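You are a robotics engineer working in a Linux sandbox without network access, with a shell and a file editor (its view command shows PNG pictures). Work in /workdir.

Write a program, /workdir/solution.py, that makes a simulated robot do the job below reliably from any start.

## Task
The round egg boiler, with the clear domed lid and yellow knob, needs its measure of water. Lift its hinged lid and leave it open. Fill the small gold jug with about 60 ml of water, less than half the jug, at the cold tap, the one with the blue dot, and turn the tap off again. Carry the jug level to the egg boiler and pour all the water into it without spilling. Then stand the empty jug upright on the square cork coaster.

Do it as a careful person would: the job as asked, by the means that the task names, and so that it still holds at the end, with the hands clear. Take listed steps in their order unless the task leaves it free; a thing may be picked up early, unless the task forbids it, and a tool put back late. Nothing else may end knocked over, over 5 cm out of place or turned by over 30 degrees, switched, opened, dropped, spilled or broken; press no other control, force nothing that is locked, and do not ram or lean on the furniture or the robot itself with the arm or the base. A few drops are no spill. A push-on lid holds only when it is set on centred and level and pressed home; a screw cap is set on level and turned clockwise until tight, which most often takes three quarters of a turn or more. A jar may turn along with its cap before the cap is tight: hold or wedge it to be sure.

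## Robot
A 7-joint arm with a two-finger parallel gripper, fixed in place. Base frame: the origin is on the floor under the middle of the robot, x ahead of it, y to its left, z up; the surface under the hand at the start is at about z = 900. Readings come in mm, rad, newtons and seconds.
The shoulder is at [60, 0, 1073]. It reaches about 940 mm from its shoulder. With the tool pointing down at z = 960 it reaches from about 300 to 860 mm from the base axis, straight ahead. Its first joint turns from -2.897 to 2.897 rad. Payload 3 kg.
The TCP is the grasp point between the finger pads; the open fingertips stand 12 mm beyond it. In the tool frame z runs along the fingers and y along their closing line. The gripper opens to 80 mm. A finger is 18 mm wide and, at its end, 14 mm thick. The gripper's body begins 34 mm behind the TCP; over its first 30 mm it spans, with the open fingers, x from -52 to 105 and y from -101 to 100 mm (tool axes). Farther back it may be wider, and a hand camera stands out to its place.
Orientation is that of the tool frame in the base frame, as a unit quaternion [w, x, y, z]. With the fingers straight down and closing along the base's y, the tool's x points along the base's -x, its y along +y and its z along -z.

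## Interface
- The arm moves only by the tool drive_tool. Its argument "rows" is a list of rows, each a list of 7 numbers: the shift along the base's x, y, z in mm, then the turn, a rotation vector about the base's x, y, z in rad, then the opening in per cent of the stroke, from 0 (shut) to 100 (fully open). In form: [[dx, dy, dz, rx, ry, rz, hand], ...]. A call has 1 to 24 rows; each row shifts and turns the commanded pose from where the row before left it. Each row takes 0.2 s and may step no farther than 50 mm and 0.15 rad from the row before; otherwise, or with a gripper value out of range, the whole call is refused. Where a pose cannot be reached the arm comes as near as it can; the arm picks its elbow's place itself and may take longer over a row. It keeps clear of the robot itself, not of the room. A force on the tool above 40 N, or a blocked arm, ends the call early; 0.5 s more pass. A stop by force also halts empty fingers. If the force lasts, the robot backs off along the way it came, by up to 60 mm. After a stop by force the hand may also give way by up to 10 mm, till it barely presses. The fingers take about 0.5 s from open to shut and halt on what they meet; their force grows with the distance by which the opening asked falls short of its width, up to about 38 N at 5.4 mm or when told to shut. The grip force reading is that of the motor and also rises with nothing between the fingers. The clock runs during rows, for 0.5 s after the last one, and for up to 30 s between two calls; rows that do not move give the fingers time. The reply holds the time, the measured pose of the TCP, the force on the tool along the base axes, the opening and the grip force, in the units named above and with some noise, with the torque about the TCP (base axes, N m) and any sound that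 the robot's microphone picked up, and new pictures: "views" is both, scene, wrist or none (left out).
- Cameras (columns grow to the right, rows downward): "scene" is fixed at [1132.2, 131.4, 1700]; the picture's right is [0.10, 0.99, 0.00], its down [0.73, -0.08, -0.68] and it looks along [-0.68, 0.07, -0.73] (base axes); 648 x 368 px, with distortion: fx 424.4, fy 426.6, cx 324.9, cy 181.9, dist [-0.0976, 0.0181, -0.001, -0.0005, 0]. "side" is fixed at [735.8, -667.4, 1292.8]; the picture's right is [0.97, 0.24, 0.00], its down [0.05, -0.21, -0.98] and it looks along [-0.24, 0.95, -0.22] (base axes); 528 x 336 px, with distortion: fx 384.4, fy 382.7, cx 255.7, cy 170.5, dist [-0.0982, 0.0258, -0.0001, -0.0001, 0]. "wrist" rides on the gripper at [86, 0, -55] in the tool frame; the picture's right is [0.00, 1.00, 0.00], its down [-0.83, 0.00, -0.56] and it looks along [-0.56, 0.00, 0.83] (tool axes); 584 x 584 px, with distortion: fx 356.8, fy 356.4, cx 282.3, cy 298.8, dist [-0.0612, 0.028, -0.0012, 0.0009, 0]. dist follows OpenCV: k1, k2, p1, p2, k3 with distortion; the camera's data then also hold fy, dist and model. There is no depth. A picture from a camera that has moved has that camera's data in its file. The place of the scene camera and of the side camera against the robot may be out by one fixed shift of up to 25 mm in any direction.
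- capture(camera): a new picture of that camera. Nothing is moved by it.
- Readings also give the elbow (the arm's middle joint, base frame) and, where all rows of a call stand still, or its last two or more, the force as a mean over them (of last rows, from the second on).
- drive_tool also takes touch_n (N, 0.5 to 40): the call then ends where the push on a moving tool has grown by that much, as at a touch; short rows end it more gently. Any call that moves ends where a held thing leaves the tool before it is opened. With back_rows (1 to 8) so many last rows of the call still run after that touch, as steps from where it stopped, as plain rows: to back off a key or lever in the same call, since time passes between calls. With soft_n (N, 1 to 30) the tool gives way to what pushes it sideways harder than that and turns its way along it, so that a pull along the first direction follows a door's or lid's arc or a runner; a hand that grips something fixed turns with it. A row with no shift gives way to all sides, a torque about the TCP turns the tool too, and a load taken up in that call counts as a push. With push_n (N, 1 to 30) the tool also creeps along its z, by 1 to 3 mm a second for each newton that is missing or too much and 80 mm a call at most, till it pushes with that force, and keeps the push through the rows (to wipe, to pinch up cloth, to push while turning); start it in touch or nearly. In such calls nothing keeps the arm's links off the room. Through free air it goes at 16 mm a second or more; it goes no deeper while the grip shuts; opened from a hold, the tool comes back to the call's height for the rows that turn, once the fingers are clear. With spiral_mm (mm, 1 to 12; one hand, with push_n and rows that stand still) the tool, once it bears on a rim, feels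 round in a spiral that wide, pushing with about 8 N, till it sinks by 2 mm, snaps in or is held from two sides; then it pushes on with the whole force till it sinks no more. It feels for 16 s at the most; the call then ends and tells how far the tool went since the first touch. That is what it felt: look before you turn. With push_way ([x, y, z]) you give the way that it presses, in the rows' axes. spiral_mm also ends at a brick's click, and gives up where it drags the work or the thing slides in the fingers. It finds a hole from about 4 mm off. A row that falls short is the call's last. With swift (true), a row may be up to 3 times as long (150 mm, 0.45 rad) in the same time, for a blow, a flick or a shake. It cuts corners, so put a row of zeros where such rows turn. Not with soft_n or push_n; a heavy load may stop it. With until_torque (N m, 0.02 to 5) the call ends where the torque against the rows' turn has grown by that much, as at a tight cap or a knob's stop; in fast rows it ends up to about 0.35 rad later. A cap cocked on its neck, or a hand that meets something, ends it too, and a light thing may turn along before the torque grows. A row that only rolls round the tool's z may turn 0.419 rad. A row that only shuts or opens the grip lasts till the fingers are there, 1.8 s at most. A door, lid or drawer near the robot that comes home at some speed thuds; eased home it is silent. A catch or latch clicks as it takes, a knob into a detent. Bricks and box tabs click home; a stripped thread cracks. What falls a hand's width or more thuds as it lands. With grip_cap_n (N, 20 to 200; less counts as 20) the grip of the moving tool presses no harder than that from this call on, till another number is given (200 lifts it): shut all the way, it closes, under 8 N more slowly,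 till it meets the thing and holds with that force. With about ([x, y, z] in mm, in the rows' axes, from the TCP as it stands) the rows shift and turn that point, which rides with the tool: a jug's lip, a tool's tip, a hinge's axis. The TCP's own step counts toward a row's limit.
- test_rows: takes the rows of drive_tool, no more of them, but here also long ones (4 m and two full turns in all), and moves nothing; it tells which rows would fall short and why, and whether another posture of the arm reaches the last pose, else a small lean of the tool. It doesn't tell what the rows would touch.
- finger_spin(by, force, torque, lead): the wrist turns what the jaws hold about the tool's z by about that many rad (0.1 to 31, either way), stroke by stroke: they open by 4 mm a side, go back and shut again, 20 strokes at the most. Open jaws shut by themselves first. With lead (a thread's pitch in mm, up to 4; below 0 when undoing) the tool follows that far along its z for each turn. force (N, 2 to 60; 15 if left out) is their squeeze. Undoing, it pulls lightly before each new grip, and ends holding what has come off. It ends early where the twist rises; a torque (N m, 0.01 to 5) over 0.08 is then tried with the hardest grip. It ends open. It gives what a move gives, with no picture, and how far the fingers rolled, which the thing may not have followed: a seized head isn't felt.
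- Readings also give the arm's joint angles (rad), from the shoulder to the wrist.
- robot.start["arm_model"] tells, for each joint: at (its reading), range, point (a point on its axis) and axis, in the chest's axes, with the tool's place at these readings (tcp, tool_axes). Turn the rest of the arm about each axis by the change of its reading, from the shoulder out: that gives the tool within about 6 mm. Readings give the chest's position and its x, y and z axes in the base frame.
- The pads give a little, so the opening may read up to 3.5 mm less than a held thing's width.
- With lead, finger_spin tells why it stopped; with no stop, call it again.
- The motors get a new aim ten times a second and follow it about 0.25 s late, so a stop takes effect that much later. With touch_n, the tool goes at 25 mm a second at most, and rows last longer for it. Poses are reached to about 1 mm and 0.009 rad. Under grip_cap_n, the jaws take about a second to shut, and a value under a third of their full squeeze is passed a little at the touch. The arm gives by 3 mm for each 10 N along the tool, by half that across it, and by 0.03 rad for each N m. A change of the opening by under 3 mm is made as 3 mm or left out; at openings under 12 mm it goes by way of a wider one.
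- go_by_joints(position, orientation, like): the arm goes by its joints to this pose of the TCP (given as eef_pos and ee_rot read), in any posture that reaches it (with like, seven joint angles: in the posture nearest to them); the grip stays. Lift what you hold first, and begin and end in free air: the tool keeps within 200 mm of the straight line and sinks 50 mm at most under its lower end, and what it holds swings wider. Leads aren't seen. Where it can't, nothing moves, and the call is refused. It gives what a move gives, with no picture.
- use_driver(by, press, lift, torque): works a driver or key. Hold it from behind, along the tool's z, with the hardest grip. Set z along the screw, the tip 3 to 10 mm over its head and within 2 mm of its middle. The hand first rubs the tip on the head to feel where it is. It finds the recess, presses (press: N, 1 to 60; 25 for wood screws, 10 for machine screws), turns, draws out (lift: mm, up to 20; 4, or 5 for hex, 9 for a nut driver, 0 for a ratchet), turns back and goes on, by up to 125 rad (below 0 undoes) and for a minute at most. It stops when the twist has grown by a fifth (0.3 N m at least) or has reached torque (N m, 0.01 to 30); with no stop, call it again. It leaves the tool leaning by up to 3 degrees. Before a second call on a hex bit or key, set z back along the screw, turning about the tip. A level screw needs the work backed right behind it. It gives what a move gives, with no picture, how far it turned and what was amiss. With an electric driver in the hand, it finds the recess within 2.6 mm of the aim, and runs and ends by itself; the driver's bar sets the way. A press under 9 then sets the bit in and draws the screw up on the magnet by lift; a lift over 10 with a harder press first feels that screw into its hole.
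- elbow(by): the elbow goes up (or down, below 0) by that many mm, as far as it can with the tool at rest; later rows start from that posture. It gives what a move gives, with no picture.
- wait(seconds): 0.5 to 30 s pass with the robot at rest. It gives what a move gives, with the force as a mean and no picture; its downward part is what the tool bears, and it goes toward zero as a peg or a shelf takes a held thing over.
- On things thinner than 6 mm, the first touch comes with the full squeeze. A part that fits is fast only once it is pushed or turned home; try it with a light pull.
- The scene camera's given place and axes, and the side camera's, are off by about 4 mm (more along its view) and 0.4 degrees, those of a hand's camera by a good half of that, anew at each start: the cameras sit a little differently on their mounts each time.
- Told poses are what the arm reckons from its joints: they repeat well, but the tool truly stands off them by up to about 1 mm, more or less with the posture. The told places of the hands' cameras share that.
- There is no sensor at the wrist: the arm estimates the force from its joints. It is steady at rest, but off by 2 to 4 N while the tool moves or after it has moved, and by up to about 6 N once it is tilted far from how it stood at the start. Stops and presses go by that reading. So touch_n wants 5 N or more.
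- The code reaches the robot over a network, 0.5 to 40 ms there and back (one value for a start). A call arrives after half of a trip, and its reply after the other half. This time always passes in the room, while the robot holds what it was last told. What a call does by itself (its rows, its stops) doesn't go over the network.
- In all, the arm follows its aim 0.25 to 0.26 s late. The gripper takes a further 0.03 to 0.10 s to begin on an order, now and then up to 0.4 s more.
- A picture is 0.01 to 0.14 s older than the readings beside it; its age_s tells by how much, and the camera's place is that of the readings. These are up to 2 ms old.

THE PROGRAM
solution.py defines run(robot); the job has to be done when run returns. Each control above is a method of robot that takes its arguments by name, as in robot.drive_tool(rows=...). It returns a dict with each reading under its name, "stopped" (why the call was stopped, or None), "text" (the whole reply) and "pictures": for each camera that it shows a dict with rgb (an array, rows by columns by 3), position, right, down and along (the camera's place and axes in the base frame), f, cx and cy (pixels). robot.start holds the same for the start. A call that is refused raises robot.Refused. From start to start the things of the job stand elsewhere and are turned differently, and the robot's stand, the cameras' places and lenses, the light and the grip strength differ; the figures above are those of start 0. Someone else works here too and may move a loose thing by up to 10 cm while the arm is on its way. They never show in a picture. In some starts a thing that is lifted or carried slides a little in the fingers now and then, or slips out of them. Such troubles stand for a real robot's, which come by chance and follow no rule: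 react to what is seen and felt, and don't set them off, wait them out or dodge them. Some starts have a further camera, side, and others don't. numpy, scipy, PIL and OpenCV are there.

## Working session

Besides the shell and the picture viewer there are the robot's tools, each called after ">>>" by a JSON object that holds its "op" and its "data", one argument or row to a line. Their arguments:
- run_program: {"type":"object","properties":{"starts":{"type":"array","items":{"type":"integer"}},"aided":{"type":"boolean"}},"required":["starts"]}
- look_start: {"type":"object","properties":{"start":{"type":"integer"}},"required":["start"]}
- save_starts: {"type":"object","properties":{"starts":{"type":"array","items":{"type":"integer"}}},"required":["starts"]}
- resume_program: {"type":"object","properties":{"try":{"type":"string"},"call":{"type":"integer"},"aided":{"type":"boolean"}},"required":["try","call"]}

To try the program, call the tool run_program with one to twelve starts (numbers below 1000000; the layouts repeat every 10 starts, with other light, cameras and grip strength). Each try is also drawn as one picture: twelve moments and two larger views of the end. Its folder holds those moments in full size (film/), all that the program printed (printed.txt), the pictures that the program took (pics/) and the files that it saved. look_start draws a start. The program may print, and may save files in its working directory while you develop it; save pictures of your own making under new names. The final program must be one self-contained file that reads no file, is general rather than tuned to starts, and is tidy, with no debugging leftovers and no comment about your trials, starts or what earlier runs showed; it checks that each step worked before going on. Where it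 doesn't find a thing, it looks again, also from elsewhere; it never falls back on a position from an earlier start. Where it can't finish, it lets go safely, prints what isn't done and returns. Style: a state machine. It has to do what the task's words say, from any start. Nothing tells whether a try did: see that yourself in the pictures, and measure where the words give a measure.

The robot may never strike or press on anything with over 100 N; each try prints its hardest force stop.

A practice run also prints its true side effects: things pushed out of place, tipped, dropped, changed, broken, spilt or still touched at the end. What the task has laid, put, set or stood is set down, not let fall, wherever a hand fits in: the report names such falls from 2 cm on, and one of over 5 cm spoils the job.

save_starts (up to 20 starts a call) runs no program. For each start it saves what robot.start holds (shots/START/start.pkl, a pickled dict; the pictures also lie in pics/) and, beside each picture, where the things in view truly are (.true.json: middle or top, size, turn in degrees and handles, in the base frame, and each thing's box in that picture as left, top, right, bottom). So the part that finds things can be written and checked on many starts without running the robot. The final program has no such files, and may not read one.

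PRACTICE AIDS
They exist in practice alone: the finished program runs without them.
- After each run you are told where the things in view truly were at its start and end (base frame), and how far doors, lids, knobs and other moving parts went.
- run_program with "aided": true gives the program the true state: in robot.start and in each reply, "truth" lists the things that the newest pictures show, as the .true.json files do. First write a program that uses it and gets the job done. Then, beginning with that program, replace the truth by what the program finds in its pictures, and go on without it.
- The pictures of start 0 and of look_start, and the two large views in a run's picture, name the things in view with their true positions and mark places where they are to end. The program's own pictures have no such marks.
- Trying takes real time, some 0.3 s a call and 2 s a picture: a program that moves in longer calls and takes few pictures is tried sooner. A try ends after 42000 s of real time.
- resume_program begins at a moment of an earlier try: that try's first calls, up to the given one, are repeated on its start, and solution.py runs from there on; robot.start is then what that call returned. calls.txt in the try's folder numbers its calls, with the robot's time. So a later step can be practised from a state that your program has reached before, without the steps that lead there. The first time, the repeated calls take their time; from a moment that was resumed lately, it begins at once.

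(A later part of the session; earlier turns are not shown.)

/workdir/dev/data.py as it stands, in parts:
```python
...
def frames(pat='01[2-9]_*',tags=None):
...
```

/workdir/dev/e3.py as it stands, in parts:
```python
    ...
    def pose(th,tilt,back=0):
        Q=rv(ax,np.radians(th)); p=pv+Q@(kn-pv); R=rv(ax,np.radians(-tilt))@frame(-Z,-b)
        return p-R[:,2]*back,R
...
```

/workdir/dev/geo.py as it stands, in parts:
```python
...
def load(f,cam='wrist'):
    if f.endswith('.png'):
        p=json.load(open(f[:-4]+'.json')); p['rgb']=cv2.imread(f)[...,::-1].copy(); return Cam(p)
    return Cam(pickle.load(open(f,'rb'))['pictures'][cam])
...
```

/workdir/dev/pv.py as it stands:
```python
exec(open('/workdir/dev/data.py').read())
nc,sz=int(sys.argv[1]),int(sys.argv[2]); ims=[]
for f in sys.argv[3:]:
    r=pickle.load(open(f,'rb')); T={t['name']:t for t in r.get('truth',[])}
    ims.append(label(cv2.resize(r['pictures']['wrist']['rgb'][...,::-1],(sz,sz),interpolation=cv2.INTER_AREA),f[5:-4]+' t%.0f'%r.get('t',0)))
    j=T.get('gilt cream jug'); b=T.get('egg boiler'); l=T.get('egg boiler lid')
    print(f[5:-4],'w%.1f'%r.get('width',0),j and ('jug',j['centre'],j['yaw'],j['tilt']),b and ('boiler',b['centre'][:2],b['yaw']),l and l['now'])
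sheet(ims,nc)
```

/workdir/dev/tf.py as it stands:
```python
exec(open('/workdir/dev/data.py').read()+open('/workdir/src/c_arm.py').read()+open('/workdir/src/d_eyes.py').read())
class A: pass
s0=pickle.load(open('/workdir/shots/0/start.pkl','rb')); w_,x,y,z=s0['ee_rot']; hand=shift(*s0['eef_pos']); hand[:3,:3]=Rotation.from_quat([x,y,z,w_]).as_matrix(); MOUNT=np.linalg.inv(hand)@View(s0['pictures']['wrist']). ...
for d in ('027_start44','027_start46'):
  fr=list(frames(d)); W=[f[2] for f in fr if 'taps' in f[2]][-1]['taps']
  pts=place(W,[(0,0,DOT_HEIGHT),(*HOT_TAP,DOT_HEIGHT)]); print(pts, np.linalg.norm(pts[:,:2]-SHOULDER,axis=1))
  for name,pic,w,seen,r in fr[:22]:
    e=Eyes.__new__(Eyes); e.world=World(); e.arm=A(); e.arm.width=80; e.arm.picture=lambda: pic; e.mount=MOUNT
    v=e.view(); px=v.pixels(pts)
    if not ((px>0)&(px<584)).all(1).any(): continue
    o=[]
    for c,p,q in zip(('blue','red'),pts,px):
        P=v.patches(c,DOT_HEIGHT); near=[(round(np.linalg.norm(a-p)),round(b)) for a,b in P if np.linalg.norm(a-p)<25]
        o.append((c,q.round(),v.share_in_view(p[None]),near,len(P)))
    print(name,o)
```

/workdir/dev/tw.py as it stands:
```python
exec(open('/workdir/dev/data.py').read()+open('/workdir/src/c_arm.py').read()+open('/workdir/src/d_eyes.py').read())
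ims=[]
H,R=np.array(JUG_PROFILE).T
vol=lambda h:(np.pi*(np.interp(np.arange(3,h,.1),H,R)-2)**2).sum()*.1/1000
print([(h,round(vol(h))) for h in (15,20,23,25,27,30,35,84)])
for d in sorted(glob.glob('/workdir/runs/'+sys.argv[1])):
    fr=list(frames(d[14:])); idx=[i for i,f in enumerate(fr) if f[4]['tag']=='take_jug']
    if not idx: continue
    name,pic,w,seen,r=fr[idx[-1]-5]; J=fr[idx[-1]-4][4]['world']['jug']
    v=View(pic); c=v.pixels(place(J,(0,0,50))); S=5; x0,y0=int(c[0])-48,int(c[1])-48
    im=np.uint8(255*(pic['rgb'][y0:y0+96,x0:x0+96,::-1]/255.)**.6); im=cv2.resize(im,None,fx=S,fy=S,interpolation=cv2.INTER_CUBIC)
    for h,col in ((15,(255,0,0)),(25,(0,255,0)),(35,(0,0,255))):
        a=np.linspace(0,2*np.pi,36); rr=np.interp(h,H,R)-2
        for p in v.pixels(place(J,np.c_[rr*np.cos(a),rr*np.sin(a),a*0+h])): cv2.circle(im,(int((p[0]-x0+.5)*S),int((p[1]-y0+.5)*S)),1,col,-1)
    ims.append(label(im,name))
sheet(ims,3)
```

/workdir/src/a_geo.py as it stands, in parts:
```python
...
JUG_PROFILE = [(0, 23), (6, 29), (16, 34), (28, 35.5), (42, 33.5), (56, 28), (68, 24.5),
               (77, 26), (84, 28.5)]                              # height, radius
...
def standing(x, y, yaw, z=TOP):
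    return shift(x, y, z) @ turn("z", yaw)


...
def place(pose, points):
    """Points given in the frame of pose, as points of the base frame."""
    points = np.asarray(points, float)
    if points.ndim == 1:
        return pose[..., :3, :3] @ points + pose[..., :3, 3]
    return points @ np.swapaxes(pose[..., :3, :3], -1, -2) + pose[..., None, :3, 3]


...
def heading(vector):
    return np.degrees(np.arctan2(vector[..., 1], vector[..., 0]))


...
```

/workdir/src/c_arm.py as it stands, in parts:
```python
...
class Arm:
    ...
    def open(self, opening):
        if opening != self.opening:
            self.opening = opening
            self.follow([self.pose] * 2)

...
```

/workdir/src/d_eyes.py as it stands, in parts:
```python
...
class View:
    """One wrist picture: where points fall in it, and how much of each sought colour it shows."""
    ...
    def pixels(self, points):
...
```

>>> {"op": "run_program", "data": {
  "starts": [50,51,52,53,54,55,56,57,58,59,64,66],
  "aided": true
}}

```text
start 50: the program ran to its end; ended at 279 s after 196 calls; force stops 0; side effects: none; picture: runs/028_start50/film.png
truly, at the start (base frame, mm): egg boiler lid middle [733.0, 177.0, 1014.0], turned to -0.0 degrees (shut 0.0, open 95.0); gilt cream jug middle [763.0, -60.0, 943.0], turned -62.0 degrees; egg boiler middle [729.0, 179.0, 935.0], turned -119.0 degrees; cork coaster middle [478.0, 52.0, 902.0], turned 56.0 degrees
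truly, at the end (base frame, mm): egg boiler lid middle [847.0, 111.0, 1063.0], turned to 88.4 degrees (shut 0.0, open 95.0); gilt cream jug middle [476.0, 33.0, 948.0], turned -82.0 degrees; egg boiler middle [731.0, 178.0, 935.0], turned -120.0 degrees; cork coaster middle [478.0, 52.0, 902.0], turned 56.0 degrees; egg boiler switch middle [656.0, 235.0, 932.0], turned to 0.0 degrees (shut 0.0, open 18.0); egg boiler plug middle [862.0, 284.0, 922.0], turned 45.0 degrees; egg boiler cord middle [920.0, 164.0, 916.0]; cold tap middle [640.0, 499.0, 1035.0], turned to -0.0 degrees (shut 0.0, open 90.0)
truly, parts that move: egg boiler lid turns from 0 (shut) to 95 (open) degrees: -0 at the start, -0 to 88.4 on the way, 88.4 at the end; egg boiler switch turns from 0 (shut) to 18 (open) degrees: 0 at the start, 0 to 0 on the way, 0 at the end; cold tap turns from 0 (shut) to 90 (open) degrees: 0 at the start, 0 to 9.7 on the way, -0 at the end; hot tap turns from 0 (shut) to 90 (open) degrees: 0 at the start, 0 to 0 on the way, 0 at the end; third net curtain turns from -4 (shut) to 80 (open) degrees: -0 at the start, -0 to -0 on the way, -0 at the end; soap drawer slides from 0 (shut) to 180 (open) mm: 0 at the start, 0 to 0 on the way, 0 at the end; round mirror turns from -25 (shut) to 15 (open) degrees: -0 at the start, -0 to -0 on the way, -0 at the end; washer programme dial turns from 0 (shut) to 225 (open) degrees: -0 at the start, -0 to -0 on the way, -0 at the end
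[0 survey] [20 open_lid] lid 0/-0.0 [41 open_lid] lid 44/43.7 [62 open_lid] lid 87/88.4 [67 open_tap] [71 shift_jug] [100 open_tap] stream True lever 9.5/9.5 [120 fill_jug] slid 6/4 water 60 flow 5.9 n 9 [172 shut_tap] shut_tap: no free way for the arm
[172 recover] [175 shut_tap] stream False lever -0.6/-0.0 [202 pour] lid 87/88.4 [267 check] wet False lid 88/88.4 Done: about 60 ml poured.

start 51: the program ran to its end; ended at 231 s after 161 calls; force stops 0; side effects: none; picture: runs/028_start51/film.png
truly, at the start (base frame, mm): egg boiler lid middle [365.0, 616.0, 1014.0], turned to -0.0 degrees (shut 0.0, open 95.0); gilt cream jug middle [468.0, 422.0, 943.0], turned -60.0 degrees; egg boiler middle [366.0, 612.0, 935.0], turned 12.0 degrees; cork coaster middle [316.0, 428.0, 902.0], turned -166.0 degrees
truly, at the end (base frame, mm): egg boiler lid middle [342.0, 745.0, 1063.0], turned to 87.7 degrees (shut 0.0, open 95.0); gilt cream jug middle [323.0, 411.0, 948.0], turned -61.0 degrees; egg boiler middle [364.0, 614.0, 935.0], turned 10.0 degrees; cork coaster middle [316.0, 428.0, 902.0], turned -166.0 degrees; egg boiler switch middle [369.0, 520.0, 932.0], turned to 0.0 degrees (shut 0.0, open 18.0); egg boiler cord middle [411.0, 771.0, 934.0]; cold tap middle [100.0, 805.0, 1035.0], turned to -0.0 degrees (shut 0.0, open 90.0); egg boiler plug middle [416.0, 810.0, 921.0], turned 86.0 degrees
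truly, parts that move: egg boiler lid turns from 0 (shut) to 95 (open) degrees: -0 at the start, -0 to 87.7 on the way, 87.7 at the end; egg boiler switch turns from 0 (shut) to 18 (open) degrees: 0 at the start, 0 to 0 on the way, 0 at the end; cold tap turns from 0 (shut) to 90 (open) degrees: 0 at the start, 0 to 9.9 on the way, -0 at the end; hot tap turns from 0 (shut) to 90 (open) degrees: 0 at the start, 0 to 0 on the way, 0 at the end; third net curtain turns from -4 (shut) to 80 (open) degrees: -0 at the start, -0 to -0 on the way, -0 at the end; soap drawer slides from 0 (shut) to 180 (open) mm: 0 at the start, 0 to 0 on the way, 0 at the end; round mirror turns from -25 (shut) to 15 (open) degrees: -0 at the start, -0 to -0 on the way, -0 at the end; washer programme dial turns from 0 (shut) to 225 (open) degrees: -0 at the start, -0 to -0 on the way, -0 at the end
[0 survey] [10 open_lid] lid 0/-0.0 [31 open_lid] lid 46/45.5 [52 open_lid] lid 88/87.7 [57 open_tap] stream True lever 9.5/9.9 [81 fill_jug] water 60 flow 5.6 n 9 [133 shut_tap] stream False lever -0.6/-0.0 [151 pour] lid 88/87.7 [219 check] wet False lid 88/87.7 Done: about 60 ml poured.

start 52: the program ran to its end; ended at 245 s after 179 calls; force stops 0; side effects: none; picture: runs/028_start52/film.png
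truly, at the start (base frame, mm): egg boiler lid middle [351.0, 646.0, 1014.0], turned to -0.0 degrees (shut 0.0, open 95.0); gilt cream jug middle [453.0, 387.0, 943.0], turned -25.0 degrees; egg boiler middle [355.0, 644.0, 935.0], turned 74.0 degrees; cork coaster middle [292.0, 449.0, 904.0], turned 35.0 degrees
truly, at the end (base frame, mm): egg boiler lid middle [217.0, 685.0, 1059.0], turned to 92.9 degrees (shut 0.0, open 95.0); gilt cream jug middle [302.0, 433.0, 949.0], turned -57.0 degrees; egg boiler middle [353.0, 645.0, 935.0], turned 73.0 degrees; cork coaster middle [292.0, 449.0, 904.0], turned 35.0 degrees; egg boiler switch middle [439.0, 607.0, 932.0], turned to 0.0 degrees (shut 0.0, open 18.0); cold tap middle [100.0, 805.0, 1035.0], turned to -0.0 degrees (shut 0.0, open 90.0); egg boiler cord middle [346.0, 772.0, 946.0]; egg boiler plug middle [410.0, 810.0, 922.0], turned 90.0 degrees
truly, parts that move: egg boiler lid turns from 0 (shut) to 95 (open) degrees: -0 at the start, -0 to 92.9 on the way, 92.9 at the end; cold tap turns from 0 (shut) to 90 (open) degrees: 0 at the start, 0 to 8.3 on the way, -0 at the end; hot tap turns from 0 (shut) to 90 (open) degrees: 0 at the start, 0 to 0 on the way, 0 at the end; third net curtain turns from -4 (shut) to 80 (open) degrees: -0 at the start, -0 to -0 on the way, -0 at the end; egg boiler switch turns from 0 (shut) to 18 (open) degrees: 0 at the start, 0 to 0 on the way, 0 at the end; round mirror turns from -25 (shut) to 15 (open) degrees: -0 at the start, -0 to -0 on the way, -0 at the end; soap drawer slides from 0 (shut) to 180 (open) mm: 0 at the start, 0 to 0 on the way, 0 at the end; washer programme dial turns from 0 (shut) to 225 (open) degrees: -0 at the start, -0 to -0 on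 the way, -0 at the end
[0 survey] [12 open_lid] lid 0/-0.0 [40 open_lid] lid 93/92.8 [45 open_tap] stream True lever 9.5/5.3 [74 fill_jug] water 60 flow 1.8 n 31 slid 4/0 [148 shut_tap] stream False lever 0.3/-0.0 [170 pour] lid 93/92.8 [233 check] wet False lid 94/92.9 Done: about 60 ml poured.

start 53: the program ran to its end; ended at 228 s after 157 calls; force stops 0; side effects: none; picture: runs/028_start53/film.png
truly, at the start (base frame, mm): egg boiler lid middle [565.0, -583.0, 1014.0], turned to -0.0 degrees (shut 0.0, open 95.0); gilt cream jug middle [258.0, -698.0, 943.0], turned -168.0 degrees; egg boiler middle [561.0, -582.0, 935.0], turned -96.0 degrees; cork coaster middle [258.0, -527.0, 902.0], turned 163.0 degrees
truly, at the end (base frame, mm): egg boiler lid middle [703.0, -601.0, 1059.0], turned to 92.8 degrees (shut 0.0, open 95.0); gilt cream jug middle [267.0, -514.0, 948.0], turned 50.0 degrees; egg boiler middle [563.0, -585.0, 935.0], turned -96.0 degrees; cork coaster middle [258.0, -527.0, 902.0], turned 163.0 degrees; egg boiler switch middle [471.0, -563.0, 932.0], turned to 0.0 degrees (shut 0.0, open 18.0); cold tap middle [705.0, -300.0, 1035.0], turned to -0.0 degrees (shut 0.0, open 90.0); egg boiler plug middle [710.0, -613.0, 921.0], turned 0.0 degrees; egg boiler cord middle [679.0, -679.0, 923.0]; tied bunch of daffodils middle [918.0, -373.0, 1087.0], turned 0.0 degrees
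truly, parts that move: egg boiler lid turns from 0 (shut) to 95 (open) degrees: -0 at the start, -0 to 92.8 on the way, 92.8 at the end; cold tap turns from 0 (shut) to 90 (open) degrees: 0 at the start, 0 to 10 on the way, -0 at the end; hot tap turns from 0 (shut) to 90 (open) degrees: 0 at the start, 0 to 0 on the way, 0 at the end; third net curtain turns from -4 (shut) to 80 (open) degrees: -0 at the start, -0 to -0 on the way, -0 at the end; egg boiler switch turns from 0 (shut) to 18 (open) degrees: 0 at the start, 0 to 0 on the way, 0 at the end; soap drawer slides from 0 (shut) to 180 (open) mm: 0 at the start, 0 to 0 on the way, 0 at the end; round mirror turns from -25 (shut) to 15 (open) degrees: -0 at the start, -0 to -0 on the way, -0 at the end; second net curtain turns from -4 (shut) to 80 (open) degrees: -0 at the start, -0 to -0 on the way, -0 at the end
[0 survey] [12 open_lid] lid 0/-0.0 [32 open_lid] lid 34/34.9 [56 open_lid] lid 94/92.8 [62 open_tap] stream True lever 9.5/9.8 [85 fill_jug] water 60 flow 8.5 n 5 [133 shut_tap] stream False lever -0.9/-0.0 [152 pour] lid 94/92.8 [216 check] wet False lid 94/92.8 Done: about 60 ml poured.

start 54: the program ran to its end; ended at 227 s after 155 calls; force stops 0; side effects: none; picture: runs/028_start54/film.png
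truly, at the start (base frame, mm): egg boiler lid middle [762.0, 368.0, 1014.0], turned to -0.0 degrees (shut 0.0, open 95.0); gilt cream jug middle [589.0, 132.0, 943.0], turned -31.0 degrees; egg boiler middle [758.0, 369.0, 935.0], turned -115.0 degrees; cork coaster middle [434.0, 248.0, 902.0], turned 39.0 degrees; egg boiler switch middle [678.0, 420.0, 932.0], turned to 0.0 degrees (shut 0.0, open 18.0)
truly, at the end (base frame, mm): egg boiler lid middle [881.0, 316.0, 1062.0], turned to 88.7 degrees (shut 0.0, open 95.0); gilt cream jug middle [443.0, 234.0, 948.0], turned -56.0 degrees; egg boiler middle [758.0, 372.0, 935.0], turned -114.0 degrees; cork coaster middle [434.0, 248.0, 902.0], turned 39.0 degrees; egg boiler switch middle [678.0, 421.0, 932.0], turned to 0.0 degrees (shut 0.0, open 18.0); egg boiler cord middle [856.0, 444.0, 915.0]; egg boiler plug middle [721.0, 566.0, 922.0], turned 46.0 degrees; kitchen roll middle [1029.0, 230.0, 1026.0], turned 45.0 degrees
truly, parts that move: egg boiler lid turns from 0 (shut) to 95 (open) degrees: -0 at the start, -0 to 88.7 on the way, 88.7 at the end; egg boiler switch turns from 0 (shut) to 18 (open) degrees: 0 at the start, 0 to 0 on the way, 0 at the end; cold tap turns from 0 (shut) to 90 (open) degrees: 0 at the start, 0 to 8.8 on the way, -0 at the end; hot tap turns from 0 (shut) to 90 (open) degrees: 0 at the start, 0 to 0 on the way, 0 at the end; round mirror turns from -25 (shut) to 15 (open) degrees: -0 at the start, -0 to -0 on the way, -0 at the end; washer programme dial turns from 0 (shut) to 225 (open) degrees: -0 at the start, -0 to -0 on the way, -0 at the end; third net curtain turns from -4 (shut) to 80 (open) degrees: -0 at the start, -0 to -0 on the way, -0 at the end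; soap drawer slides from 0 (shut) to 180 (open) mm: 0 at the start, 0 to 0 on the way, 0 at the end
[0 survey] [12 open_lid] lid 0/-0.0 [31 open_lid] lid 35/34.8 [56 open_lid] lid 88/88.6 [61 open_tap] stream True lever 9.5/8.5 [84 fill_jug] water 60 flow 5.1 n 10 [134 shut_tap] stream False lever 1.2/-0.0 [152 pour] lid 88/88.6 [216 check] wet False lid 88/88.7 Done: about 60 ml poured.

start 55: the program ran to its end; ended at 230 s after 152 calls; force stops 0; side effects: none; picture: runs/028_start55/film.png
truly, at the start (base frame, mm): egg boiler lid middle [540.0, 585.0, 1014.0], turned to -0.0 degrees (shut 0.0, open 95.0); gilt cream jug middle [567.0, 387.0, 943.0], turned -32.0 degrees; egg boiler middle [544.0, 584.0, 935.0], turned 77.0 degrees; cork coaster middle [233.0, 386.0, 902.0], turned -90.0 degrees
truly, at the end (base frame, mm): egg boiler lid middle [405.0, 621.0, 1060.0], turned to 92.0 degrees (shut 0.0, open 95.0); gilt cream jug middle [250.0, 399.0, 948.0], turned 36.0 degrees; egg boiler middle [540.0, 586.0, 935.0], turned 75.0 degrees; cork coaster middle [233.0, 386.0, 902.0], turned -90.0 degrees; egg boiler switch middle [628.0, 551.0, 932.0], turned to 0.0 degrees (shut 0.0, open 18.0); egg boiler cord middle [396.0, 668.0, 922.0]; egg boiler plug middle [368.0, 760.0, 920.0], turned 88.0 degrees
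truly, parts that move: egg boiler lid turns from 0 (shut) to 95 (open) degrees: -0 at the start, -0 to 92 on the way, 92 at the end; cold tap turns from 0 (shut) to 90 (open) degrees: 0 at the start, 0 to 9.7 on the way, -0 at the end; hot tap turns from 0 (shut) to 90 (open) degrees: 0 at the start, 0 to 0 on the way, 0 at the end; third net curtain turns from -4 (shut) to 80 (open) degrees: -0 at the start, -0 to -0 on the way, -0 at the end; egg boiler switch turns from 0 (shut) to 18 (open) degrees: 0 at the start, 0 to 0 on the way, 0 at the end; round mirror turns from -25 (shut) to 15 (open) degrees: -0 at the start, -0 to -0 on the way, -0 at the end; washer programme dial turns from 0 (shut) to 225 (open) degrees: -0 at the start, -0 to -0 on the way, -0 at the end; soap drawer slides from 0 (shut) to 180 (open) mm: 0 at the start, 0 to 0 on the way, 0 at the end
[0 survey] [21 open_lid] lid 0/-0.0 [48 open_lid] lid 92/92.0 [54 open_tap] stream True lever 9.5/9.7 [79 fill_jug] water 60 flow 8.9 n 5 [128 shut_tap] stream False lever -0.1/-0.0 [148 pour] lid 92/92.0 (gap 12@10/17 arm 48) (gap 10@1/13 arm 46) [217 check] wet False lid 92/92.0 Done: about 60 ml poured.

start 56: the program ran to its end; ended at 287 s after 190 calls; force stops 0; side effects: none; picture: runs/028_start56/film.png
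truly, at the start (base frame, mm): egg boiler lid middle [554.0, 437.0, 1014.0], turned to -0.0 degrees (shut 0.0, open 95.0); gilt cream jug middle [297.0, 351.0, 943.0], turned -46.0 degrees; egg boiler middle [550.0, 437.0, 935.0], turned -88.0 degrees; cork coaster middle [143.0, 354.0, 902.0], turned 155.0 degrees
truly, at the end (base frame, mm): egg boiler lid middle [688.0, 438.0, 1062.0], turned to 89.2 degrees (shut 0.0, open 95.0); gilt cream jug middle [160.0, 357.0, 948.0], turned 16.0 degrees; egg boiler middle [553.0, 436.0, 935.0], turned -89.0 degrees; cork coaster middle [143.0, 354.0, 902.0], turned 155.0 degrees; egg boiler switch middle [459.0, 446.0, 932.0], turned to 0.0 degrees (shut 0.0, open 18.0); kitchen roll middle [817.0, 300.0, 1026.0], turned 45.0 degrees; egg boiler cord middle [654.0, 542.0, 916.0]; egg boiler plug middle [509.0, 637.0, 922.0], turned 45.0 degrees; round mirror middle [760.0, 718.0, 1151.0], turned to -0.0 degrees (shut -25.0, open 15.0); kitchen roll holder middle [817.0, 300.0, 1057.0], turned 45.0 degrees
truly, parts that move: egg boiler lid turns from 0 (shut) to 95 (open) degrees: -0 at the start, -0 to 89.2 on the way, 89.2 at the end; egg boiler switch turns from 0 (shut) to 18 (open) degrees: 0 at the start, 0 to 0 on the way, 0 at the end; cold tap turns from 0 (shut) to 90 (open) degrees: 0 at the start, 0 to 11.1 on the way, -0 at the end; hot tap turns from 0 (shut) to 90 (open) degrees: 0 at the start, 0 to 0 on the way, 0 at the end; round mirror turns from -25 (shut) to 15 (open) degrees: -0 at the start, -0 to -0 on the way, -0 at the end; second net curtain turns from -4 (shut) to 80 (open) degrees: -0 at the start, -0 to -0 on the way, -0 at the end; third net curtain turns from -4 (shut) to 80 (open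) degrees: -0 at the start, -0 to -0 on the way, -0 at the end; soap drawer slides from 0 (shut) to 180 (open) mm: 0 at the start, 0 to 0 on the way, 0 at the end
[0 survey] survey: cannot find the taps, coaster
[44 recover] [44 survey] [65 open_lid] lid 0/-0.0 [85 open_lid] lid 44/44.1 [106 open_lid] lid 88/89.2 [112 open_tap] stream True lever 9.5/10.6 [138 fill_jug] water 59 flow 7.6 n 6 [184 shut_tap] stream False lever -2.5/-0.0 [204 pour] lid 88/89.2 [274 check] wet False lid 89/89.2 Done: about 59 ml poured.

start 57: the program ran to its end; ended at 345 s after 221 calls; force stops 0; side effects: none; picture: runs/028_start57/film.png
truly, at the start (base frame, mm): egg boiler lid middle [640.0, 354.0, 1014.0], turned to -0.0 degrees (shut 0.0, open 95.0); gilt cream jug middle [469.0, 93.0, 943.0], turned 112.0 degrees; egg boiler middle [637.0, 357.0, 935.0], turned -137.0 degrees; cork coaster middle [385.0, 302.0, 902.0], turned 17.0 degrees
truly, at the end (base frame, mm): egg boiler lid middle [731.0, 258.0, 1062.0], turned to 89.5 degrees (shut 0.0, open 95.0); gilt cream jug middle [395.0, 286.0, 948.0], turned -47.0 degrees; egg boiler middle [637.0, 356.0, 935.0], turned -136.0 degrees; cork coaster middle [385.0, 302.0, 902.0], turned 17.0 degrees; egg boiler switch middle [581.0, 431.0, 932.0], turned to 0.0 degrees (shut 0.0, open 18.0); egg boiler cord middle [790.0, 353.0, 916.0]; egg boiler plug middle [721.0, 496.0, 922.0], turned 45.0 degrees
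truly, parts that move: egg boiler lid turns from 0 (shut) to 95 (open) degrees: -0 at the start, -0 to 89.5 on the way, 89.5 at the end; egg boiler switch turns from 0 (shut) to 18 (open) degrees: 0 at the start, 0 to 0 on the way, 0 at the end; cold tap turns from 0 (shut) to 90 (open) degrees: 0 at the start, 0 to 9.4 on the way, -0 at the end; hot tap turns from 0 (shut) to 90 (open) degrees: 0 at the start, 0 to 0 on the way, 0 at the end; third net curtain turns from -4 (shut) to 80 (open) degrees: -0 at the start, -0 to -0 on the way, -0 at the end; round mirror turns from -25 (shut) to 15 (open) degrees: -0 at the start, -0 to -0 on the way, -0 at the end; washer programme dial turns from 0 (shut) to 225 (open) degrees: -0 at the start, -0 to -0 on the way, -0 at the end; soap drawer slides from 0 (shut) to 180 (open) mm: 0 at the start, 0 to 0 on the way, 0 at the end
[0 survey] survey: cannot find the taps
[54 recover] [54 survey] survey: cannot find the taps
[101 recover] [101 survey] [123 open_lid] lid 0/-0.0 [146 open_lid] lid 55/56.3 [168 open_lid] lid 87/89.5 [172 open_tap] stream True lever 9.5/9.0 [196 fill_jug] water 60 flow 5.5 n 9 [246 shut_tap] stream False lever -0.6/-0.0 [265 pour] lid 87/89.5 [333 check] wet False lid 87/89.5 Done: about 60 ml poured.

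start 58: the program ran to its end; ended at 248 s after 169 calls; force stops 0; side effects: none; picture: runs/028_start58/film.png
truly, at the start (base frame, mm): egg boiler lid middle [510.0, 603.0, 1014.0], turned to -0.0 degrees (shut 0.0, open 95.0); gilt cream jug middle [684.0, 494.0, 943.0], turned -92.0 degrees; egg boiler middle [510.0, 598.0, 935.0], turned -12.0 degrees; cork coaster middle [464.0, 317.0, 902.0], turned 154.0 degrees; hot tap middle [-40.0, 761.0, 1035.0], turned to 0.0 degrees (shut 0.0, open 90.0); cold tap middle [150.0, 755.0, 1035.0], turned to 0.0 degrees (shut 0.0, open 90.0)
truly, at the end (base frame, mm): egg boiler lid middle [538.0, 732.0, 1062.0], turned to 89.1 degrees (shut 0.0, open 95.0); gilt cream jug middle [476.0, 309.0, 948.0], turned -22.0 degrees; egg boiler middle [511.0, 599.0, 935.0], turned -12.0 degrees; cork coaster middle [464.0, 317.0, 902.0], turned 154.0 degrees; egg boiler switch middle [480.0, 510.0, 932.0], turned to 0.0 degrees (shut 0.0, open 18.0); egg boiler plug middle [462.0, 760.0, 921.0], turned 91.0 degrees; egg boiler cord middle [570.0, 755.0, 949.0]; cold tap middle [150.0, 755.0, 1035.0], turned to -0.0 degrees (shut 0.0, open 90.0)
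truly, parts that move: egg boiler lid turns from 0 (shut) to 95 (open) degrees: -0 at the start, -0 to 89.1 on the way, 89.1 at the end; hot tap turns from 0 (shut) to 90 (open) degrees: 0 at the start, 0 to 0 on the way, 0 at the end; cold tap turns from 0 (shut) to 90 (open) degrees: 0 at the start, 0 to 9.4 on the way, -0 at the end; third net curtain turns from -4 (shut) to 80 (open) degrees: -0 at the start, -0 to -0 on the way, -0 at the end; egg boiler switch turns from 0 (shut) to 18 (open) degrees: 0 at the start, 0 to 0 on the way, 0 at the end; round mirror turns from -25 (shut) to 15 (open) degrees: -0 at the start, -0 to -0 on the way, -0 at the end; second net curtain turns from -4 (shut) to 80 (open) degrees: -0 at the start, -0 to -0 on the way, -0 at the end; soap drawer slides from 0 (shut) to 180 (open) mm: 0 at the start, 0 to 0 on the way, 0 at the end
[0 survey] [15 open_lid] lid 0/-0.0 [35 open_lid] lid 35/34.6 (gap 6@2/13 arm 54) [60 open_lid] lid 88/89.1 [63 open_tap] stream True lever 9.5/9.3 [85 fill_jug] fill_jug: the jug has been moved
[97 recover] [100 fill_jug] slid 10/8 water 60 flow 5.4 n 9 [153 shut_tap] stream False lever -0.2/-0.0 [170 pour] lid 89/89.1 slid 5/3 [237 check] wet False lid 89/89.1 Done: about 60 ml poured.

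start 59: the program ran to its end; ended at 280 s after 213 calls; force stops 0; side effects: none; picture: runs/028_start59/film.png
truly, at the start (base frame, mm): egg boiler lid middle [527.0, -568.0, 1014.0], turned to -0.0 degrees (shut 0.0, open 95.0); gilt cream jug middle [371.0, -813.0, 943.0], turned -179.0 degrees; egg boiler middle [523.0, -566.0, 935.0], turned -105.0 degrees; cork coaster middle [333.0, -596.0, 902.0], turned 143.0 degrees
truly, at the end (base frame, mm): egg boiler lid middle [663.0, -602.0, 1057.0], turned to 95.0 degrees (shut 0.0, open 95.0); gilt cream jug middle [335.0, -583.0, 948.0], turned 84.0 degrees; egg boiler middle [524.0, -564.0, 935.0], turned -105.0 degrees; cork coaster middle [333.0, -596.0, 902.0], turned 143.0 degrees; egg boiler switch middle [437.0, -528.0, 932.0], turned to 0.0 degrees (shut 0.0, open 18.0); cold tap middle [755.0, -350.0, 1035.0], turned to 0.1 degrees (shut 0.0, open 90.0); egg boiler cord middle [695.0, -695.0, 909.0]
truly, parts that move: egg boiler lid turns from 0 (shut) to 95 (open) degrees: -0 at the start, -0 to 95 on the way, 95 at the end; egg boiler switch turns from 0 (shut) to 18 (open) degrees: 0 at the start, 0 to 0 on the way, 0 at the end; hot tap turns from 0 (shut) to 90 (open) degrees: 0 at the start, 0 to 0 on the way, 0 at the end; cold tap turns from 0 (shut) to 90 (open) degrees: 0 at the start, 0 to 7.7 on the way, 0.1 at the end; third net curtain turns from -4 (shut) to 80 (open) degrees: -0 at the start, -0 to -0 on the way, -0 at the end; soap drawer slides from 0 (shut) to 180 (open) mm: 0 at the start, 0 to 0 on the way, 0 at the end; washer programme dial turns from 0 (shut) to 225 (open) degrees: -0 at the start, -0 to -0 on the way, -0 at the end;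 washer power key slides from 0 (shut) to 3 (open) mm: -0 at the start, -0 to -0 on the way, -0 at the end
[0 survey] [22 open_lid] lid 0/-0.0 [40 open_lid] lid 37/37.1 [64 open_lid] lid 90/95.0 [69 open_tap] [72 shift_jug]   ! 85.7 drive_tool stopped in row 3: the held thing left the tool; the commanded pose is now the measured one [] [6.4, 1.9, -1.1]
shift_jug: the arm did not get there (stopped in row 3: the held thing left the tool; the commanded pose is now the measured one)
[86 recover]   ! 86.3 drive_tool stopped in row 2: the held thing left the tool; the commanded pose is now the measured one [] [3.5, 0.8, -1.7]
[90 open_tap] [92 shift_jug] [114 open_tap] stream True lever 9.5/7.7 [136 fill_jug] water 60 flow 5.1 n 10 slid 6/4 [190 shut_tap] stream False lever 3.0/0.1 [207 pour] lid 90/95.0 slid 6/3 [269 check] wet False lid 91/95.0 Done: about 60 ml poured.

start 64: the program ran to its end; ended at 227 s after 155 calls; force stops 0; side effects: none; picture: runs/028_start64/film.png
truly, at the start (base frame, mm): egg boiler lid middle [761.0, 368.0, 1014.0], turned to -0.0 degrees (shut 0.0, open 95.0); gilt cream jug middle [589.0, 132.0, 943.0], turned -31.0 degrees; egg boiler middle [758.0, 370.0, 935.0], turned -115.0 degrees; cork coaster middle [433.0, 248.0, 902.0], turned 39.0 degrees
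truly, at the end (base frame, mm): egg boiler lid middle [880.0, 313.0, 1062.0], turned to 88.7 degrees (shut 0.0, open 95.0); gilt cream jug middle [443.0, 234.0, 948.0], turned -56.0 degrees; egg boiler middle [758.0, 370.0, 935.0], turned -115.0 degrees; cork coaster middle [433.0, 248.0, 902.0], turned 39.0 degrees; egg boiler switch middle [679.0, 421.0, 932.0], turned to 0.0 degrees (shut 0.0, open 18.0); egg boiler cord middle [855.0, 442.0, 915.0]; egg boiler plug middle [721.0, 567.0, 922.0], turned 45.0 degrees; kitchen roll middle [1029.0, 230.0, 1026.0], turned 45.0 degrees
truly, parts that move: egg boiler lid turns from 0 (shut) to 95 (open) degrees: -0 at the start, -0 to 88.7 on the way, 88.7 at the end; cold tap turns from 0 (shut) to 90 (open) degrees: 0 at the start, 0 to 9.6 on the way, -0 at the end; hot tap turns from 0 (shut) to 90 (open) degrees: 0 at the start, 0 to 0 on the way, 0 at the end; egg boiler switch turns from 0 (shut) to 18 (open) degrees: 0 at the start, 0 to 0 on the way, 0 at the end; round mirror turns from -25 (shut) to 15 (open) degrees: -0 at the start, -0 to -0 on the way, -0 at the end; soap drawer slides from 0 (shut) to 180 (open) mm: 0 at the start, 0 to 0 on the way, 0 at the end; washer programme dial turns from 0 (shut) to 225 (open) degrees: -0 at the start, -0 to -0 on the way, -0 at the end; third net curtain turns from -4 (shut) to 80 (open) degrees: -0 at the start, -0 to -0 on the way, -0 at the end
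[0 survey] [12 open_lid] lid 0/-0.0 [32 open_lid] lid 36/35.7 [56 open_lid] lid 89/88.6 [62 open_tap] stream True lever 9.5/9.5 [86 fill_jug] water 60 flow 6.7 n 7 [133 shut_tap] stream False lever -0.6/-0.0 [151 pour] lid 89/88.6 [214 check] wet False lid 88/88.7 Done: about 60 ml poured.

start 66: the program ran to its end; ended at 281 s after 184 calls; force stops 0; side effects: none; picture: runs/028_start66/film.png
truly, at the start (base frame, mm): egg boiler lid middle [554.0, 437.0, 1014.0], turned to -0.0 degrees (shut 0.0, open 95.0); gilt cream jug middle [297.0, 351.0, 943.0], turned -46.0 degrees; egg boiler middle [550.0, 437.0, 935.0], turned -88.0 degrees; cork coaster middle [143.0, 354.0, 902.0], turned 155.0 degrees
truly, at the end (base frame, mm): egg boiler lid middle [687.0, 439.0, 1062.0], turned to 88.7 degrees (shut 0.0, open 95.0); gilt cream jug middle [130.0, 365.0, 948.0], turned 137.0 degrees; egg boiler middle [552.0, 436.0, 935.0], turned -89.0 degrees; cork coaster middle [143.0, 354.0, 902.0], turned 155.0 degrees; egg boiler switch middle [458.0, 446.0, 932.0], turned to 0.0 degrees (shut 0.0, open 18.0); kitchen roll middle [817.0, 301.0, 1026.0], turned 45.0 degrees; egg boiler cord middle [654.0, 543.0, 916.0]; egg boiler plug middle [509.0, 637.0, 922.0], turned 45.0 degrees; round mirror middle [760.0, 718.0, 1151.0], turned to -0.0 degrees (shut -25.0, open 15.0); kitchen roll holder middle [817.0, 301.0, 1057.0], turned 45.0 degrees
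truly, parts that move: egg boiler lid turns from 0 (shut) to 95 (open) degrees: -0 at the start, -0 to 88.7 on the way, 88.7 at the end; egg boiler switch turns from 0 (shut) to 18 (open) degrees: 0 at the start, 0 to 0 on the way, 0 at the end; round mirror turns from -25 (shut) to 15 (open) degrees: -0 at the start, -0 to -0 on the way, -0 at the end; cold tap turns from 0 (shut) to 90 (open) degrees: 0 at the start, 0 to 10.6 on the way, -0 at the end; hot tap turns from 0 (shut) to 90 (open) degrees: 0 at the start, 0 to 0 on the way, 0 at the end; second net curtain turns from -4 (shut) to 80 (open) degrees: -0 at the start, -0 to -0 on the way, -0 at the end; third net curtain turns from -4 (shut) to 80 (open) degrees: -0 at the start, -0 to -0 on the way, -0 at the end; soap drawer slides from 0 (shut) to 180 (open) mm: 0 at the start, 0 to 0 on the way, 0 at the end
[0 survey] (taps off 7mm 0deg) survey: cannot find the coaster
[55 recover] [55 survey] [62 open_lid] lid 0/-0.0 [81 open_lid] lid 44/44.9 [102 open_lid] lid 86/88.7 [108 open_tap] stream True lever 9.5/10.3 [132 fill_jug] water 60 flow 7.5 n 6 [182 shut_tap] stream False lever -2.3/-0.0 [202 pour] lid 86/88.7 [271 check] wet False lid 86/88.7 Done: about 60 ml poured.
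```

```bash
cd /workdir && sed -i "s/for d in ('027_start44','027_start46')/for d in sys.argv[1:]/" dev/tf.py && python3 dev/tf.py 028_start56 028_start57 | sed 's/np.float64//g; s/array//g'; python3 dev/tw.py '028_start5[0-35-79]'
```

```text
[[ 294.    860.   1053.  ]
 [ 163.89  998.59 1053.  ]] [ 891.27 1003.98]
028_start56/003_survey [('blue', ([262., 419.]), (1.0), [(9, 26)], 1), ('red', ([347., 447.]), (1.0), [(13, 6)], 1)]
028_start56/005_survey [('blue', ([ 90., 398.]), (0.0), [], 0), ('red', ([180., 442.]), (1.0), [(9, 9)], 1)]
028_start56/010_survey [('blue', ([261., 503.]), (1.0), [(8, 37)], 1), ('red', ([348., 535.]), (1.0), [(12, 16)], 1)]
028_start56/011_find [('blue', ([220., 284.]), (1.0), [(3, 56)], 1), ('red', ([386., 353.]), (1.0), [(7, 57)], 1)]
028_start56/020_stream [('blue', ([181., 546.]), (0.0), [], 0), ('red', ([361., 558.]), (0.0), [], 1)]
[[ 506.    718.   1053.  ]
 [ 375.89  856.59 1053.  ]] [845.25 912.98]
028_start57/001_survey [('blue', ([441., 390.]), (0.0), [], 0), ('red', ([562., 386.]), (1.0), [(7, 26)], 1)]
028_start57/003_survey [('blue', ([113., 388.]), (0.0), [], 0), ('red', ([223., 423.]), (1.0), [(10, 22)], 1)]
028_start57/005_survey [('blue', ([-99., 333.]), (0.0), [], 0), ('red', ([ 40., 396.]), (1.0), [(10, 21)], 1)]
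028_start57/008_survey [('blue', ([440., 472.]), (0.0), [], 0), ('red', ([560., 468.]), (1.0), [(7, 27)], 1)]
028_start57/010_survey [('blue', ([115., 470.]), (0.0), [], 0), ('red', ([223., 508.]), (1.0), [(8, 24)], 1)]
028_start57/012_survey [('blue', ([-79., 412.]), (0.0), [], 0), ('red', ([ 42., 477.]), (0.0), [], 0)]
028_start57/015_survey [('blue', ([465., 309.]), (1.0), [(6, 25)], 1), ('red', ([603., 306.]), (0.0), [], 0)]
028_start57/017_survey [('blue', ([ 90., 308.]), (1.0), [(7, 58)], 1), ('red', ([218., 349.]), (1.0), [(8, 28)], 1)]
028_start57/018_find [('blue', ([207., 188.]), (1.0), [(3, 62)], 1), ('red', ([412., 242.]), (1.0), [(4, 55)], 1)]
[(15, 30), (20, 47), (23, 57), (25, 63), (27, 70), (30, 81), (35, 98), (84, 208)]
```

View /workdir/dev/m.png

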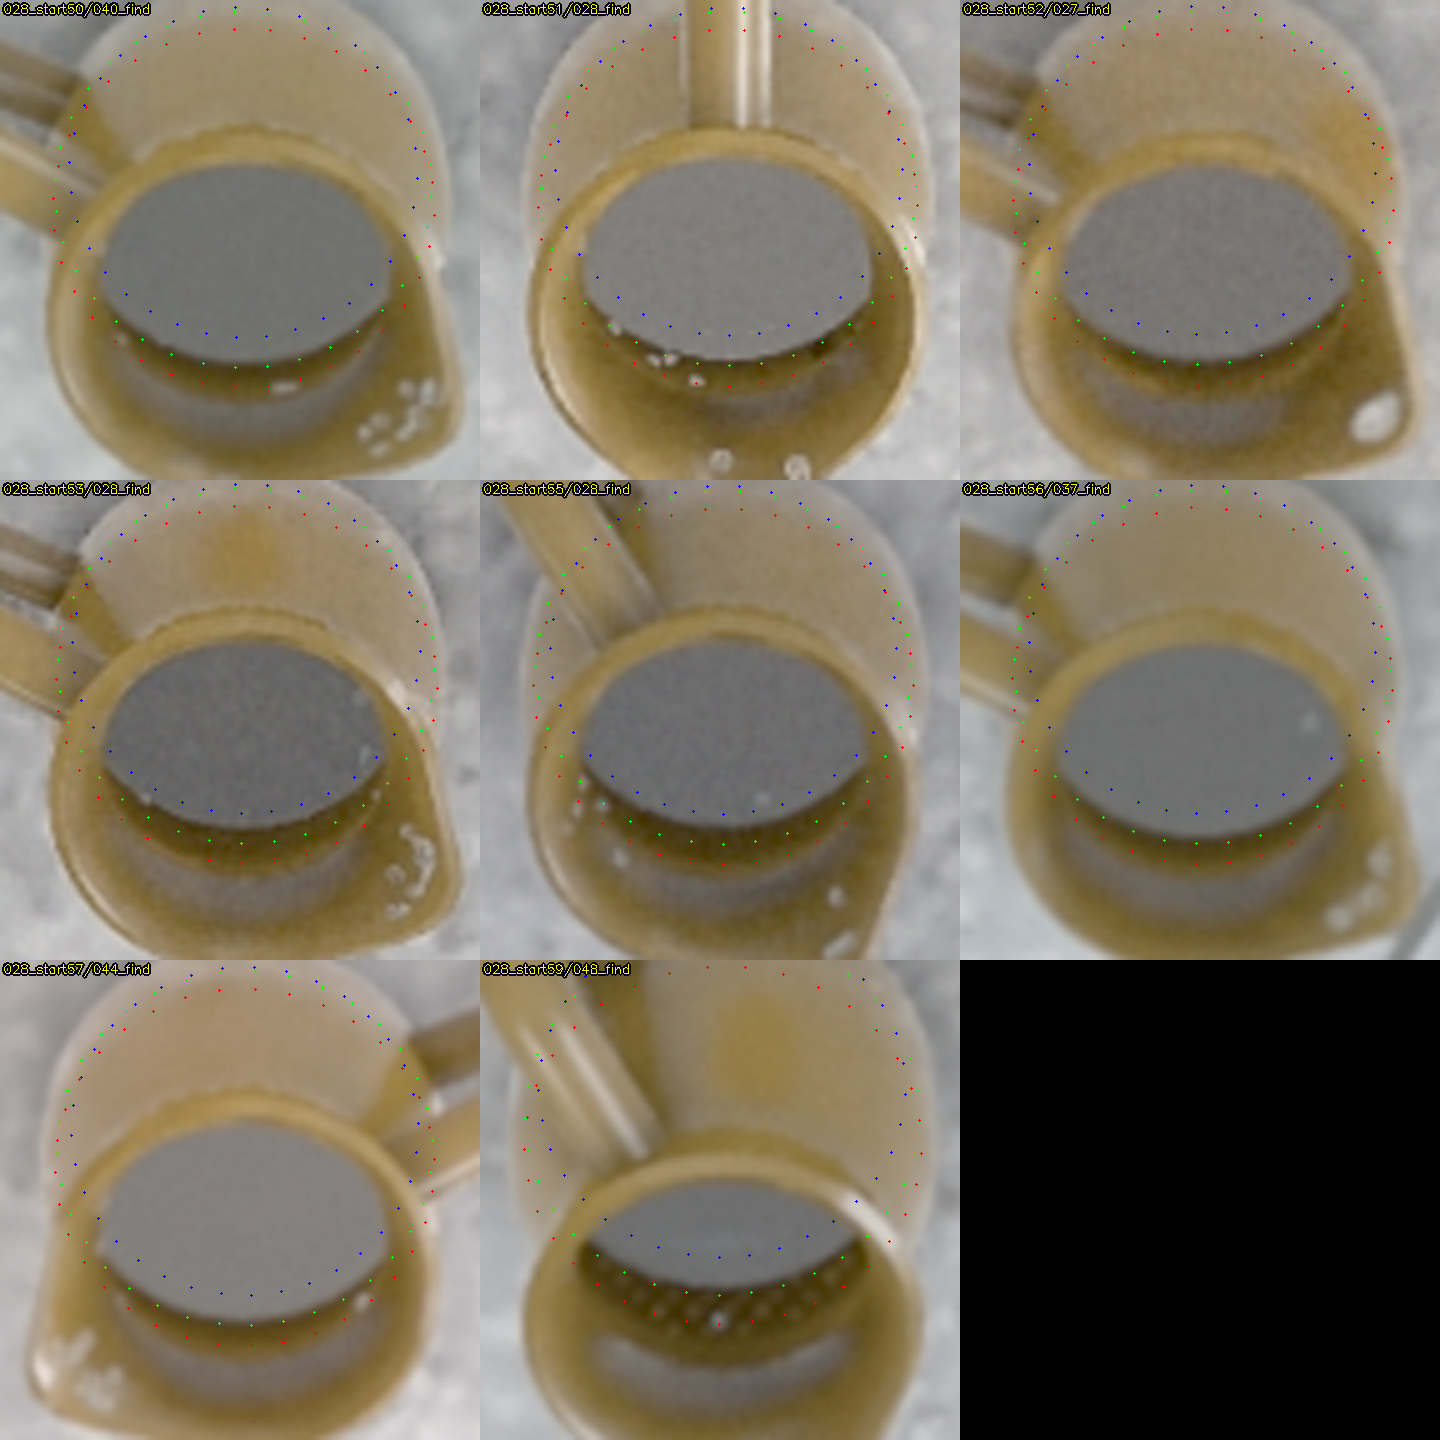

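```bash
cd /workdir && cat > dev/tl.py <<'EOF'
exec(open('/workdir/dev/data.py').read()+open('/workdir/src/c_arm.py').read()+open('/workdir/src/d_eyes.py').read())
H,R=np.array(JUG_PROFILE).T
vol=lambda h:(np.pi*(np.interp(np.arange(3,h,.1),H,R)-2)**2).sum()*.1/1000
def level(pic,J):
    v=View(pic); rgb=pic['rgb'].astype(np.float32); blue=rgb[...,2]
    way=heading(J[:3,3]-v.pose[:3,3]); F=standing(*J[:2,3],way); hs=np.arange(8,40,.25); a=np.radians(np.arange(-20,21,2))
    rr=np.interp(hs,H,R)[:,None]-2
    px=v.pixels(place(F,np.stack([rr*np.cos(a),rr*np.sin(a),hs[:,None]+0*a],-1).reshape(-1,3))).reshape(len(hs),len(a),2)
    prof=np.median(cv2.remap(blue,np.float32(px),None,cv2.INTER_CUBIC),1); g=np.gradient(np.convolve(prof,np.ones(5)/5,'same'))[4:-4]
    return hs[4:-4][np.argmin(g)]
out=[]
for d in sorted(sum([glob.glob('/workdir/runs/'+a) for a in sys.argv[1:]],[])):
    fr=list(frames(d[14:])); idx=[i for i,f in enumerate(fr) if f[4]['tag']=='take_jug']; lf=glob.glob(d+'/loads*.npy')
    if not idx or not lf or not fr[-1][4]['tag']=='find': continue
    name,pic,w,seen,r=fr[idx[-1]-5]; J=fr[idx[-1]-4][4]['world']['jug']
    h=level(pic,J); L=np.load(lf[-1]); 
    ts=[float(l.split()[1]) for l in open(d+'/calls.txt') if l[0].isdigit()]; k=int(np.argmin(np.abs(np.array(ts)-L[-1,0])))
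    T=ts[k+1]-(L[0,0]-1)
    out.append((h,vol(h),T,L)); print(d[14:],'h %.1f vol %.0f T %.1f'%(h,vol(h),T),'vol/T %.1f'%(vol(h)/T),(-np.diff(L[:,3])/.00981/np.diff(L[:,0])).round(0).astype(int)[:14])
pickle.dump(out,open('/workdir/dev/levels.pkl','wb'))
EOF
python3 dev/tl.py '027_*' '028_*'
```

```text
027_start40 h 24.2 vol 61 T 10.7 vol/T 5.7 [ 0 -7  6  6  7  6  8  6]
027_start41 h 24.5 vol 62 T 13.2 vol/T 4.7 [3 5 3 4 3 3 7 6 5 6]
027_start42 h 20.8 vol 49 T 12.2 vol/T 4.0 [8 5 3 6 6 5 2 5 4]
027_start43 h 26.2 vol 68 T 14.3 vol/T 4.8 [3 4 5 4 5 2 3 3 5 5 7 7]
027_start44 h 24.0 vol 60 T 10.7 vol/T 5.6 [7 6 4 7 5 6 5 6]
027_start45 h 24.0 vol 60 T 12.0 vol/T 5.0 [2 6 4 5 7 3 8 6 4]
027_start47 h 23.0 vol 57 T 10.7 vol/T 5.3 [4 3 9 6 6 5 7 5]
027_start48 h 22.5 vol 55 T 10.4 vol/T 5.3 [5 8 6 4 5 5 8]
027_start49 h 20.0 vol 47 T 7.7 vol/T 6.0 [11  6  8  7  7]
028_start50 h 23.2 vol 58 T 10.5 vol/T 5.5 [7 5 6 6 5 5 6 6]
028_start51 h 23.2 vol 58 T 10.9 vol/T 5.3 [0 5 8 6 5 7 6 7]
028_start52 h 23.0 vol 57 T 33.3 vol/T 1.7 [ 3  3  3  2  3  5  3  2 -1  2  3  2  2  1]
028_start53 h 19.5 vol 45 T 7.4 vol/T 6.1 [14  9  8  8]
028_start54 h 21.2 vol 51 T 12.0 vol/T 4.2 [-7  5  5  4  5  4  4  4  9]
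028_start55 h 18.8 vol 43 T 7.0 vol/T 6.1 [ 8  7 11  9]
028_start56 h 22.5 vol 55 T 8.1 vol/T 6.8 [7 6 9 8 7]
028_start57 h 22.8 vol 56 T 11.2 vol/T 5.0 [-25   6   5   6  39  67   5   6]
028_start58 h 24.8 vol 63 T 11.5 vol/T 5.5 [4 7 6 6 6 5 4 5]
028_start59 h 22.8 vol 56 T 12.1 vol/T 4.6 [6 1 4 6 6 3 5 9 5]
028_start64 h 21.0 vol 50 T 9.1 vol/T 5.5 [-38   5   8   6   7   7]
028_start66 h 21.2 vol 51 T 8.3 vol/T 6.1 [9 7 7 8 6]
```

```bash
cd /workdir && python3 dev/pv.py 4 380 runs/028_start59/01[4-9]_*.pkl runs/028_start59/02[0-5]_*.pkl; sed -n 48,75p runs/028_start59/calls.txt | tr '\n' ';'; ls runs/028_start59/film
```

```text
028_start59/014_confirm w80.1 ('jug', [371.0, -813.0, 943.0], -179.0, 0) ('boiler', [524.0, -564.0], -105.0) 95.0
028_start59/015_confirm w80.1 ('jug', [371.0, -813.0, 943.0], -179.0, 0) ('boiler', [524.0, -564.0], -105.0) 95.0
028_start59/016_confirm w80.1 ('jug', [371.0, -813.0, 943.0], -179.0, 0) ('boiler', [524.0, -564.0], -105.0) 95.0
028_start59/017_confirm w80.1 ('jug', [371.0, -813.0, 943.0], -179.0, 0) ('boiler', [524.0, -564.0], -105.0) 95.0
028_start59/018_take_jug w54.8 ('jug', [373.0, -811.0, 943.0], -178.0, 0) ('boiler', [524.0, -564.0], -105.0) 95.0
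028_start59/019_find w79.9 ('jug', [386.0, -816.0, 943.0], -175.0, 0) ('boiler', [524.0, -564.0], -105.0) 95.0
028_start59/020_find w79.9 ('jug', [386.0, -816.0, 943.0], -175.0, 0) ('boiler', [524.0, -564.0], -105.0) 95.0
028_start59/021_find w79.9 ('jug', [386.0, -816.0, 943.0], -175.0, 0) ('boiler', [524.0, -564.0], -105.0) 95.0
028_start59/022_confirm w79.9 ('jug', [386.0, -816.0, 943.0], -175.0, 0) ('boiler', [524.0, -564.0], -105.0) 95.0
028_start59/023_confirm w79.9 ('jug', [386.0, -816.0, 943.0], -175.0, 0) ('boiler', [524.0, -564.0], -105.0) 95.0
028_start59/024_confirm w79.9 ('jug', [386.0, -816.0, 943.0], -175.0, 0) ('boiler', [524.0, -564.0], -105.0) 95.0
028_start59/025_confirm w79.9 ('jug', [386.0, -816.0, 943.0], -175.0, 0) ('boiler', [524.0, -564.0], -105.0) 95.0
48 76.2 s go_by_joints;49 77.7 s go_by_joints;50 78.4 s drive_tool;51 78.4 s capture;52 79.7 s drive_tool;53 79.7 s capture;54 80.9 s drive_tool;55 81.0 s capture;56 82.2 s drive_tool;57 82.3 s capture;58 83.8 s drive_tool;59 83.8 s capture;60 85.7 s drive_tool;61 86.3 s drive_tool;62 87.6 s drive_tool;63 89.1 s go_by_joints;64 90.4 s go_by_joints;65 90.4 s capture;66 92.2 s go_by_joints;67 92.2 s capture;68 93.3 s go_by_joints;69 93.3 s capture;70 96.4 s go_by_joints;71 97.1 s drive_tool;72 97.1 s capture;73 98.3 s drive_tool;74 98.3 s capture;75 99.6 s drive_tool;00_0s.png
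01_18s.png
02_35s.png
03_60s.png
04_78s.png
05_96s.png
06_118s.png
07_140s.png
08_168s.png
09_209s.png
10_250s.png
11_280s.png
```

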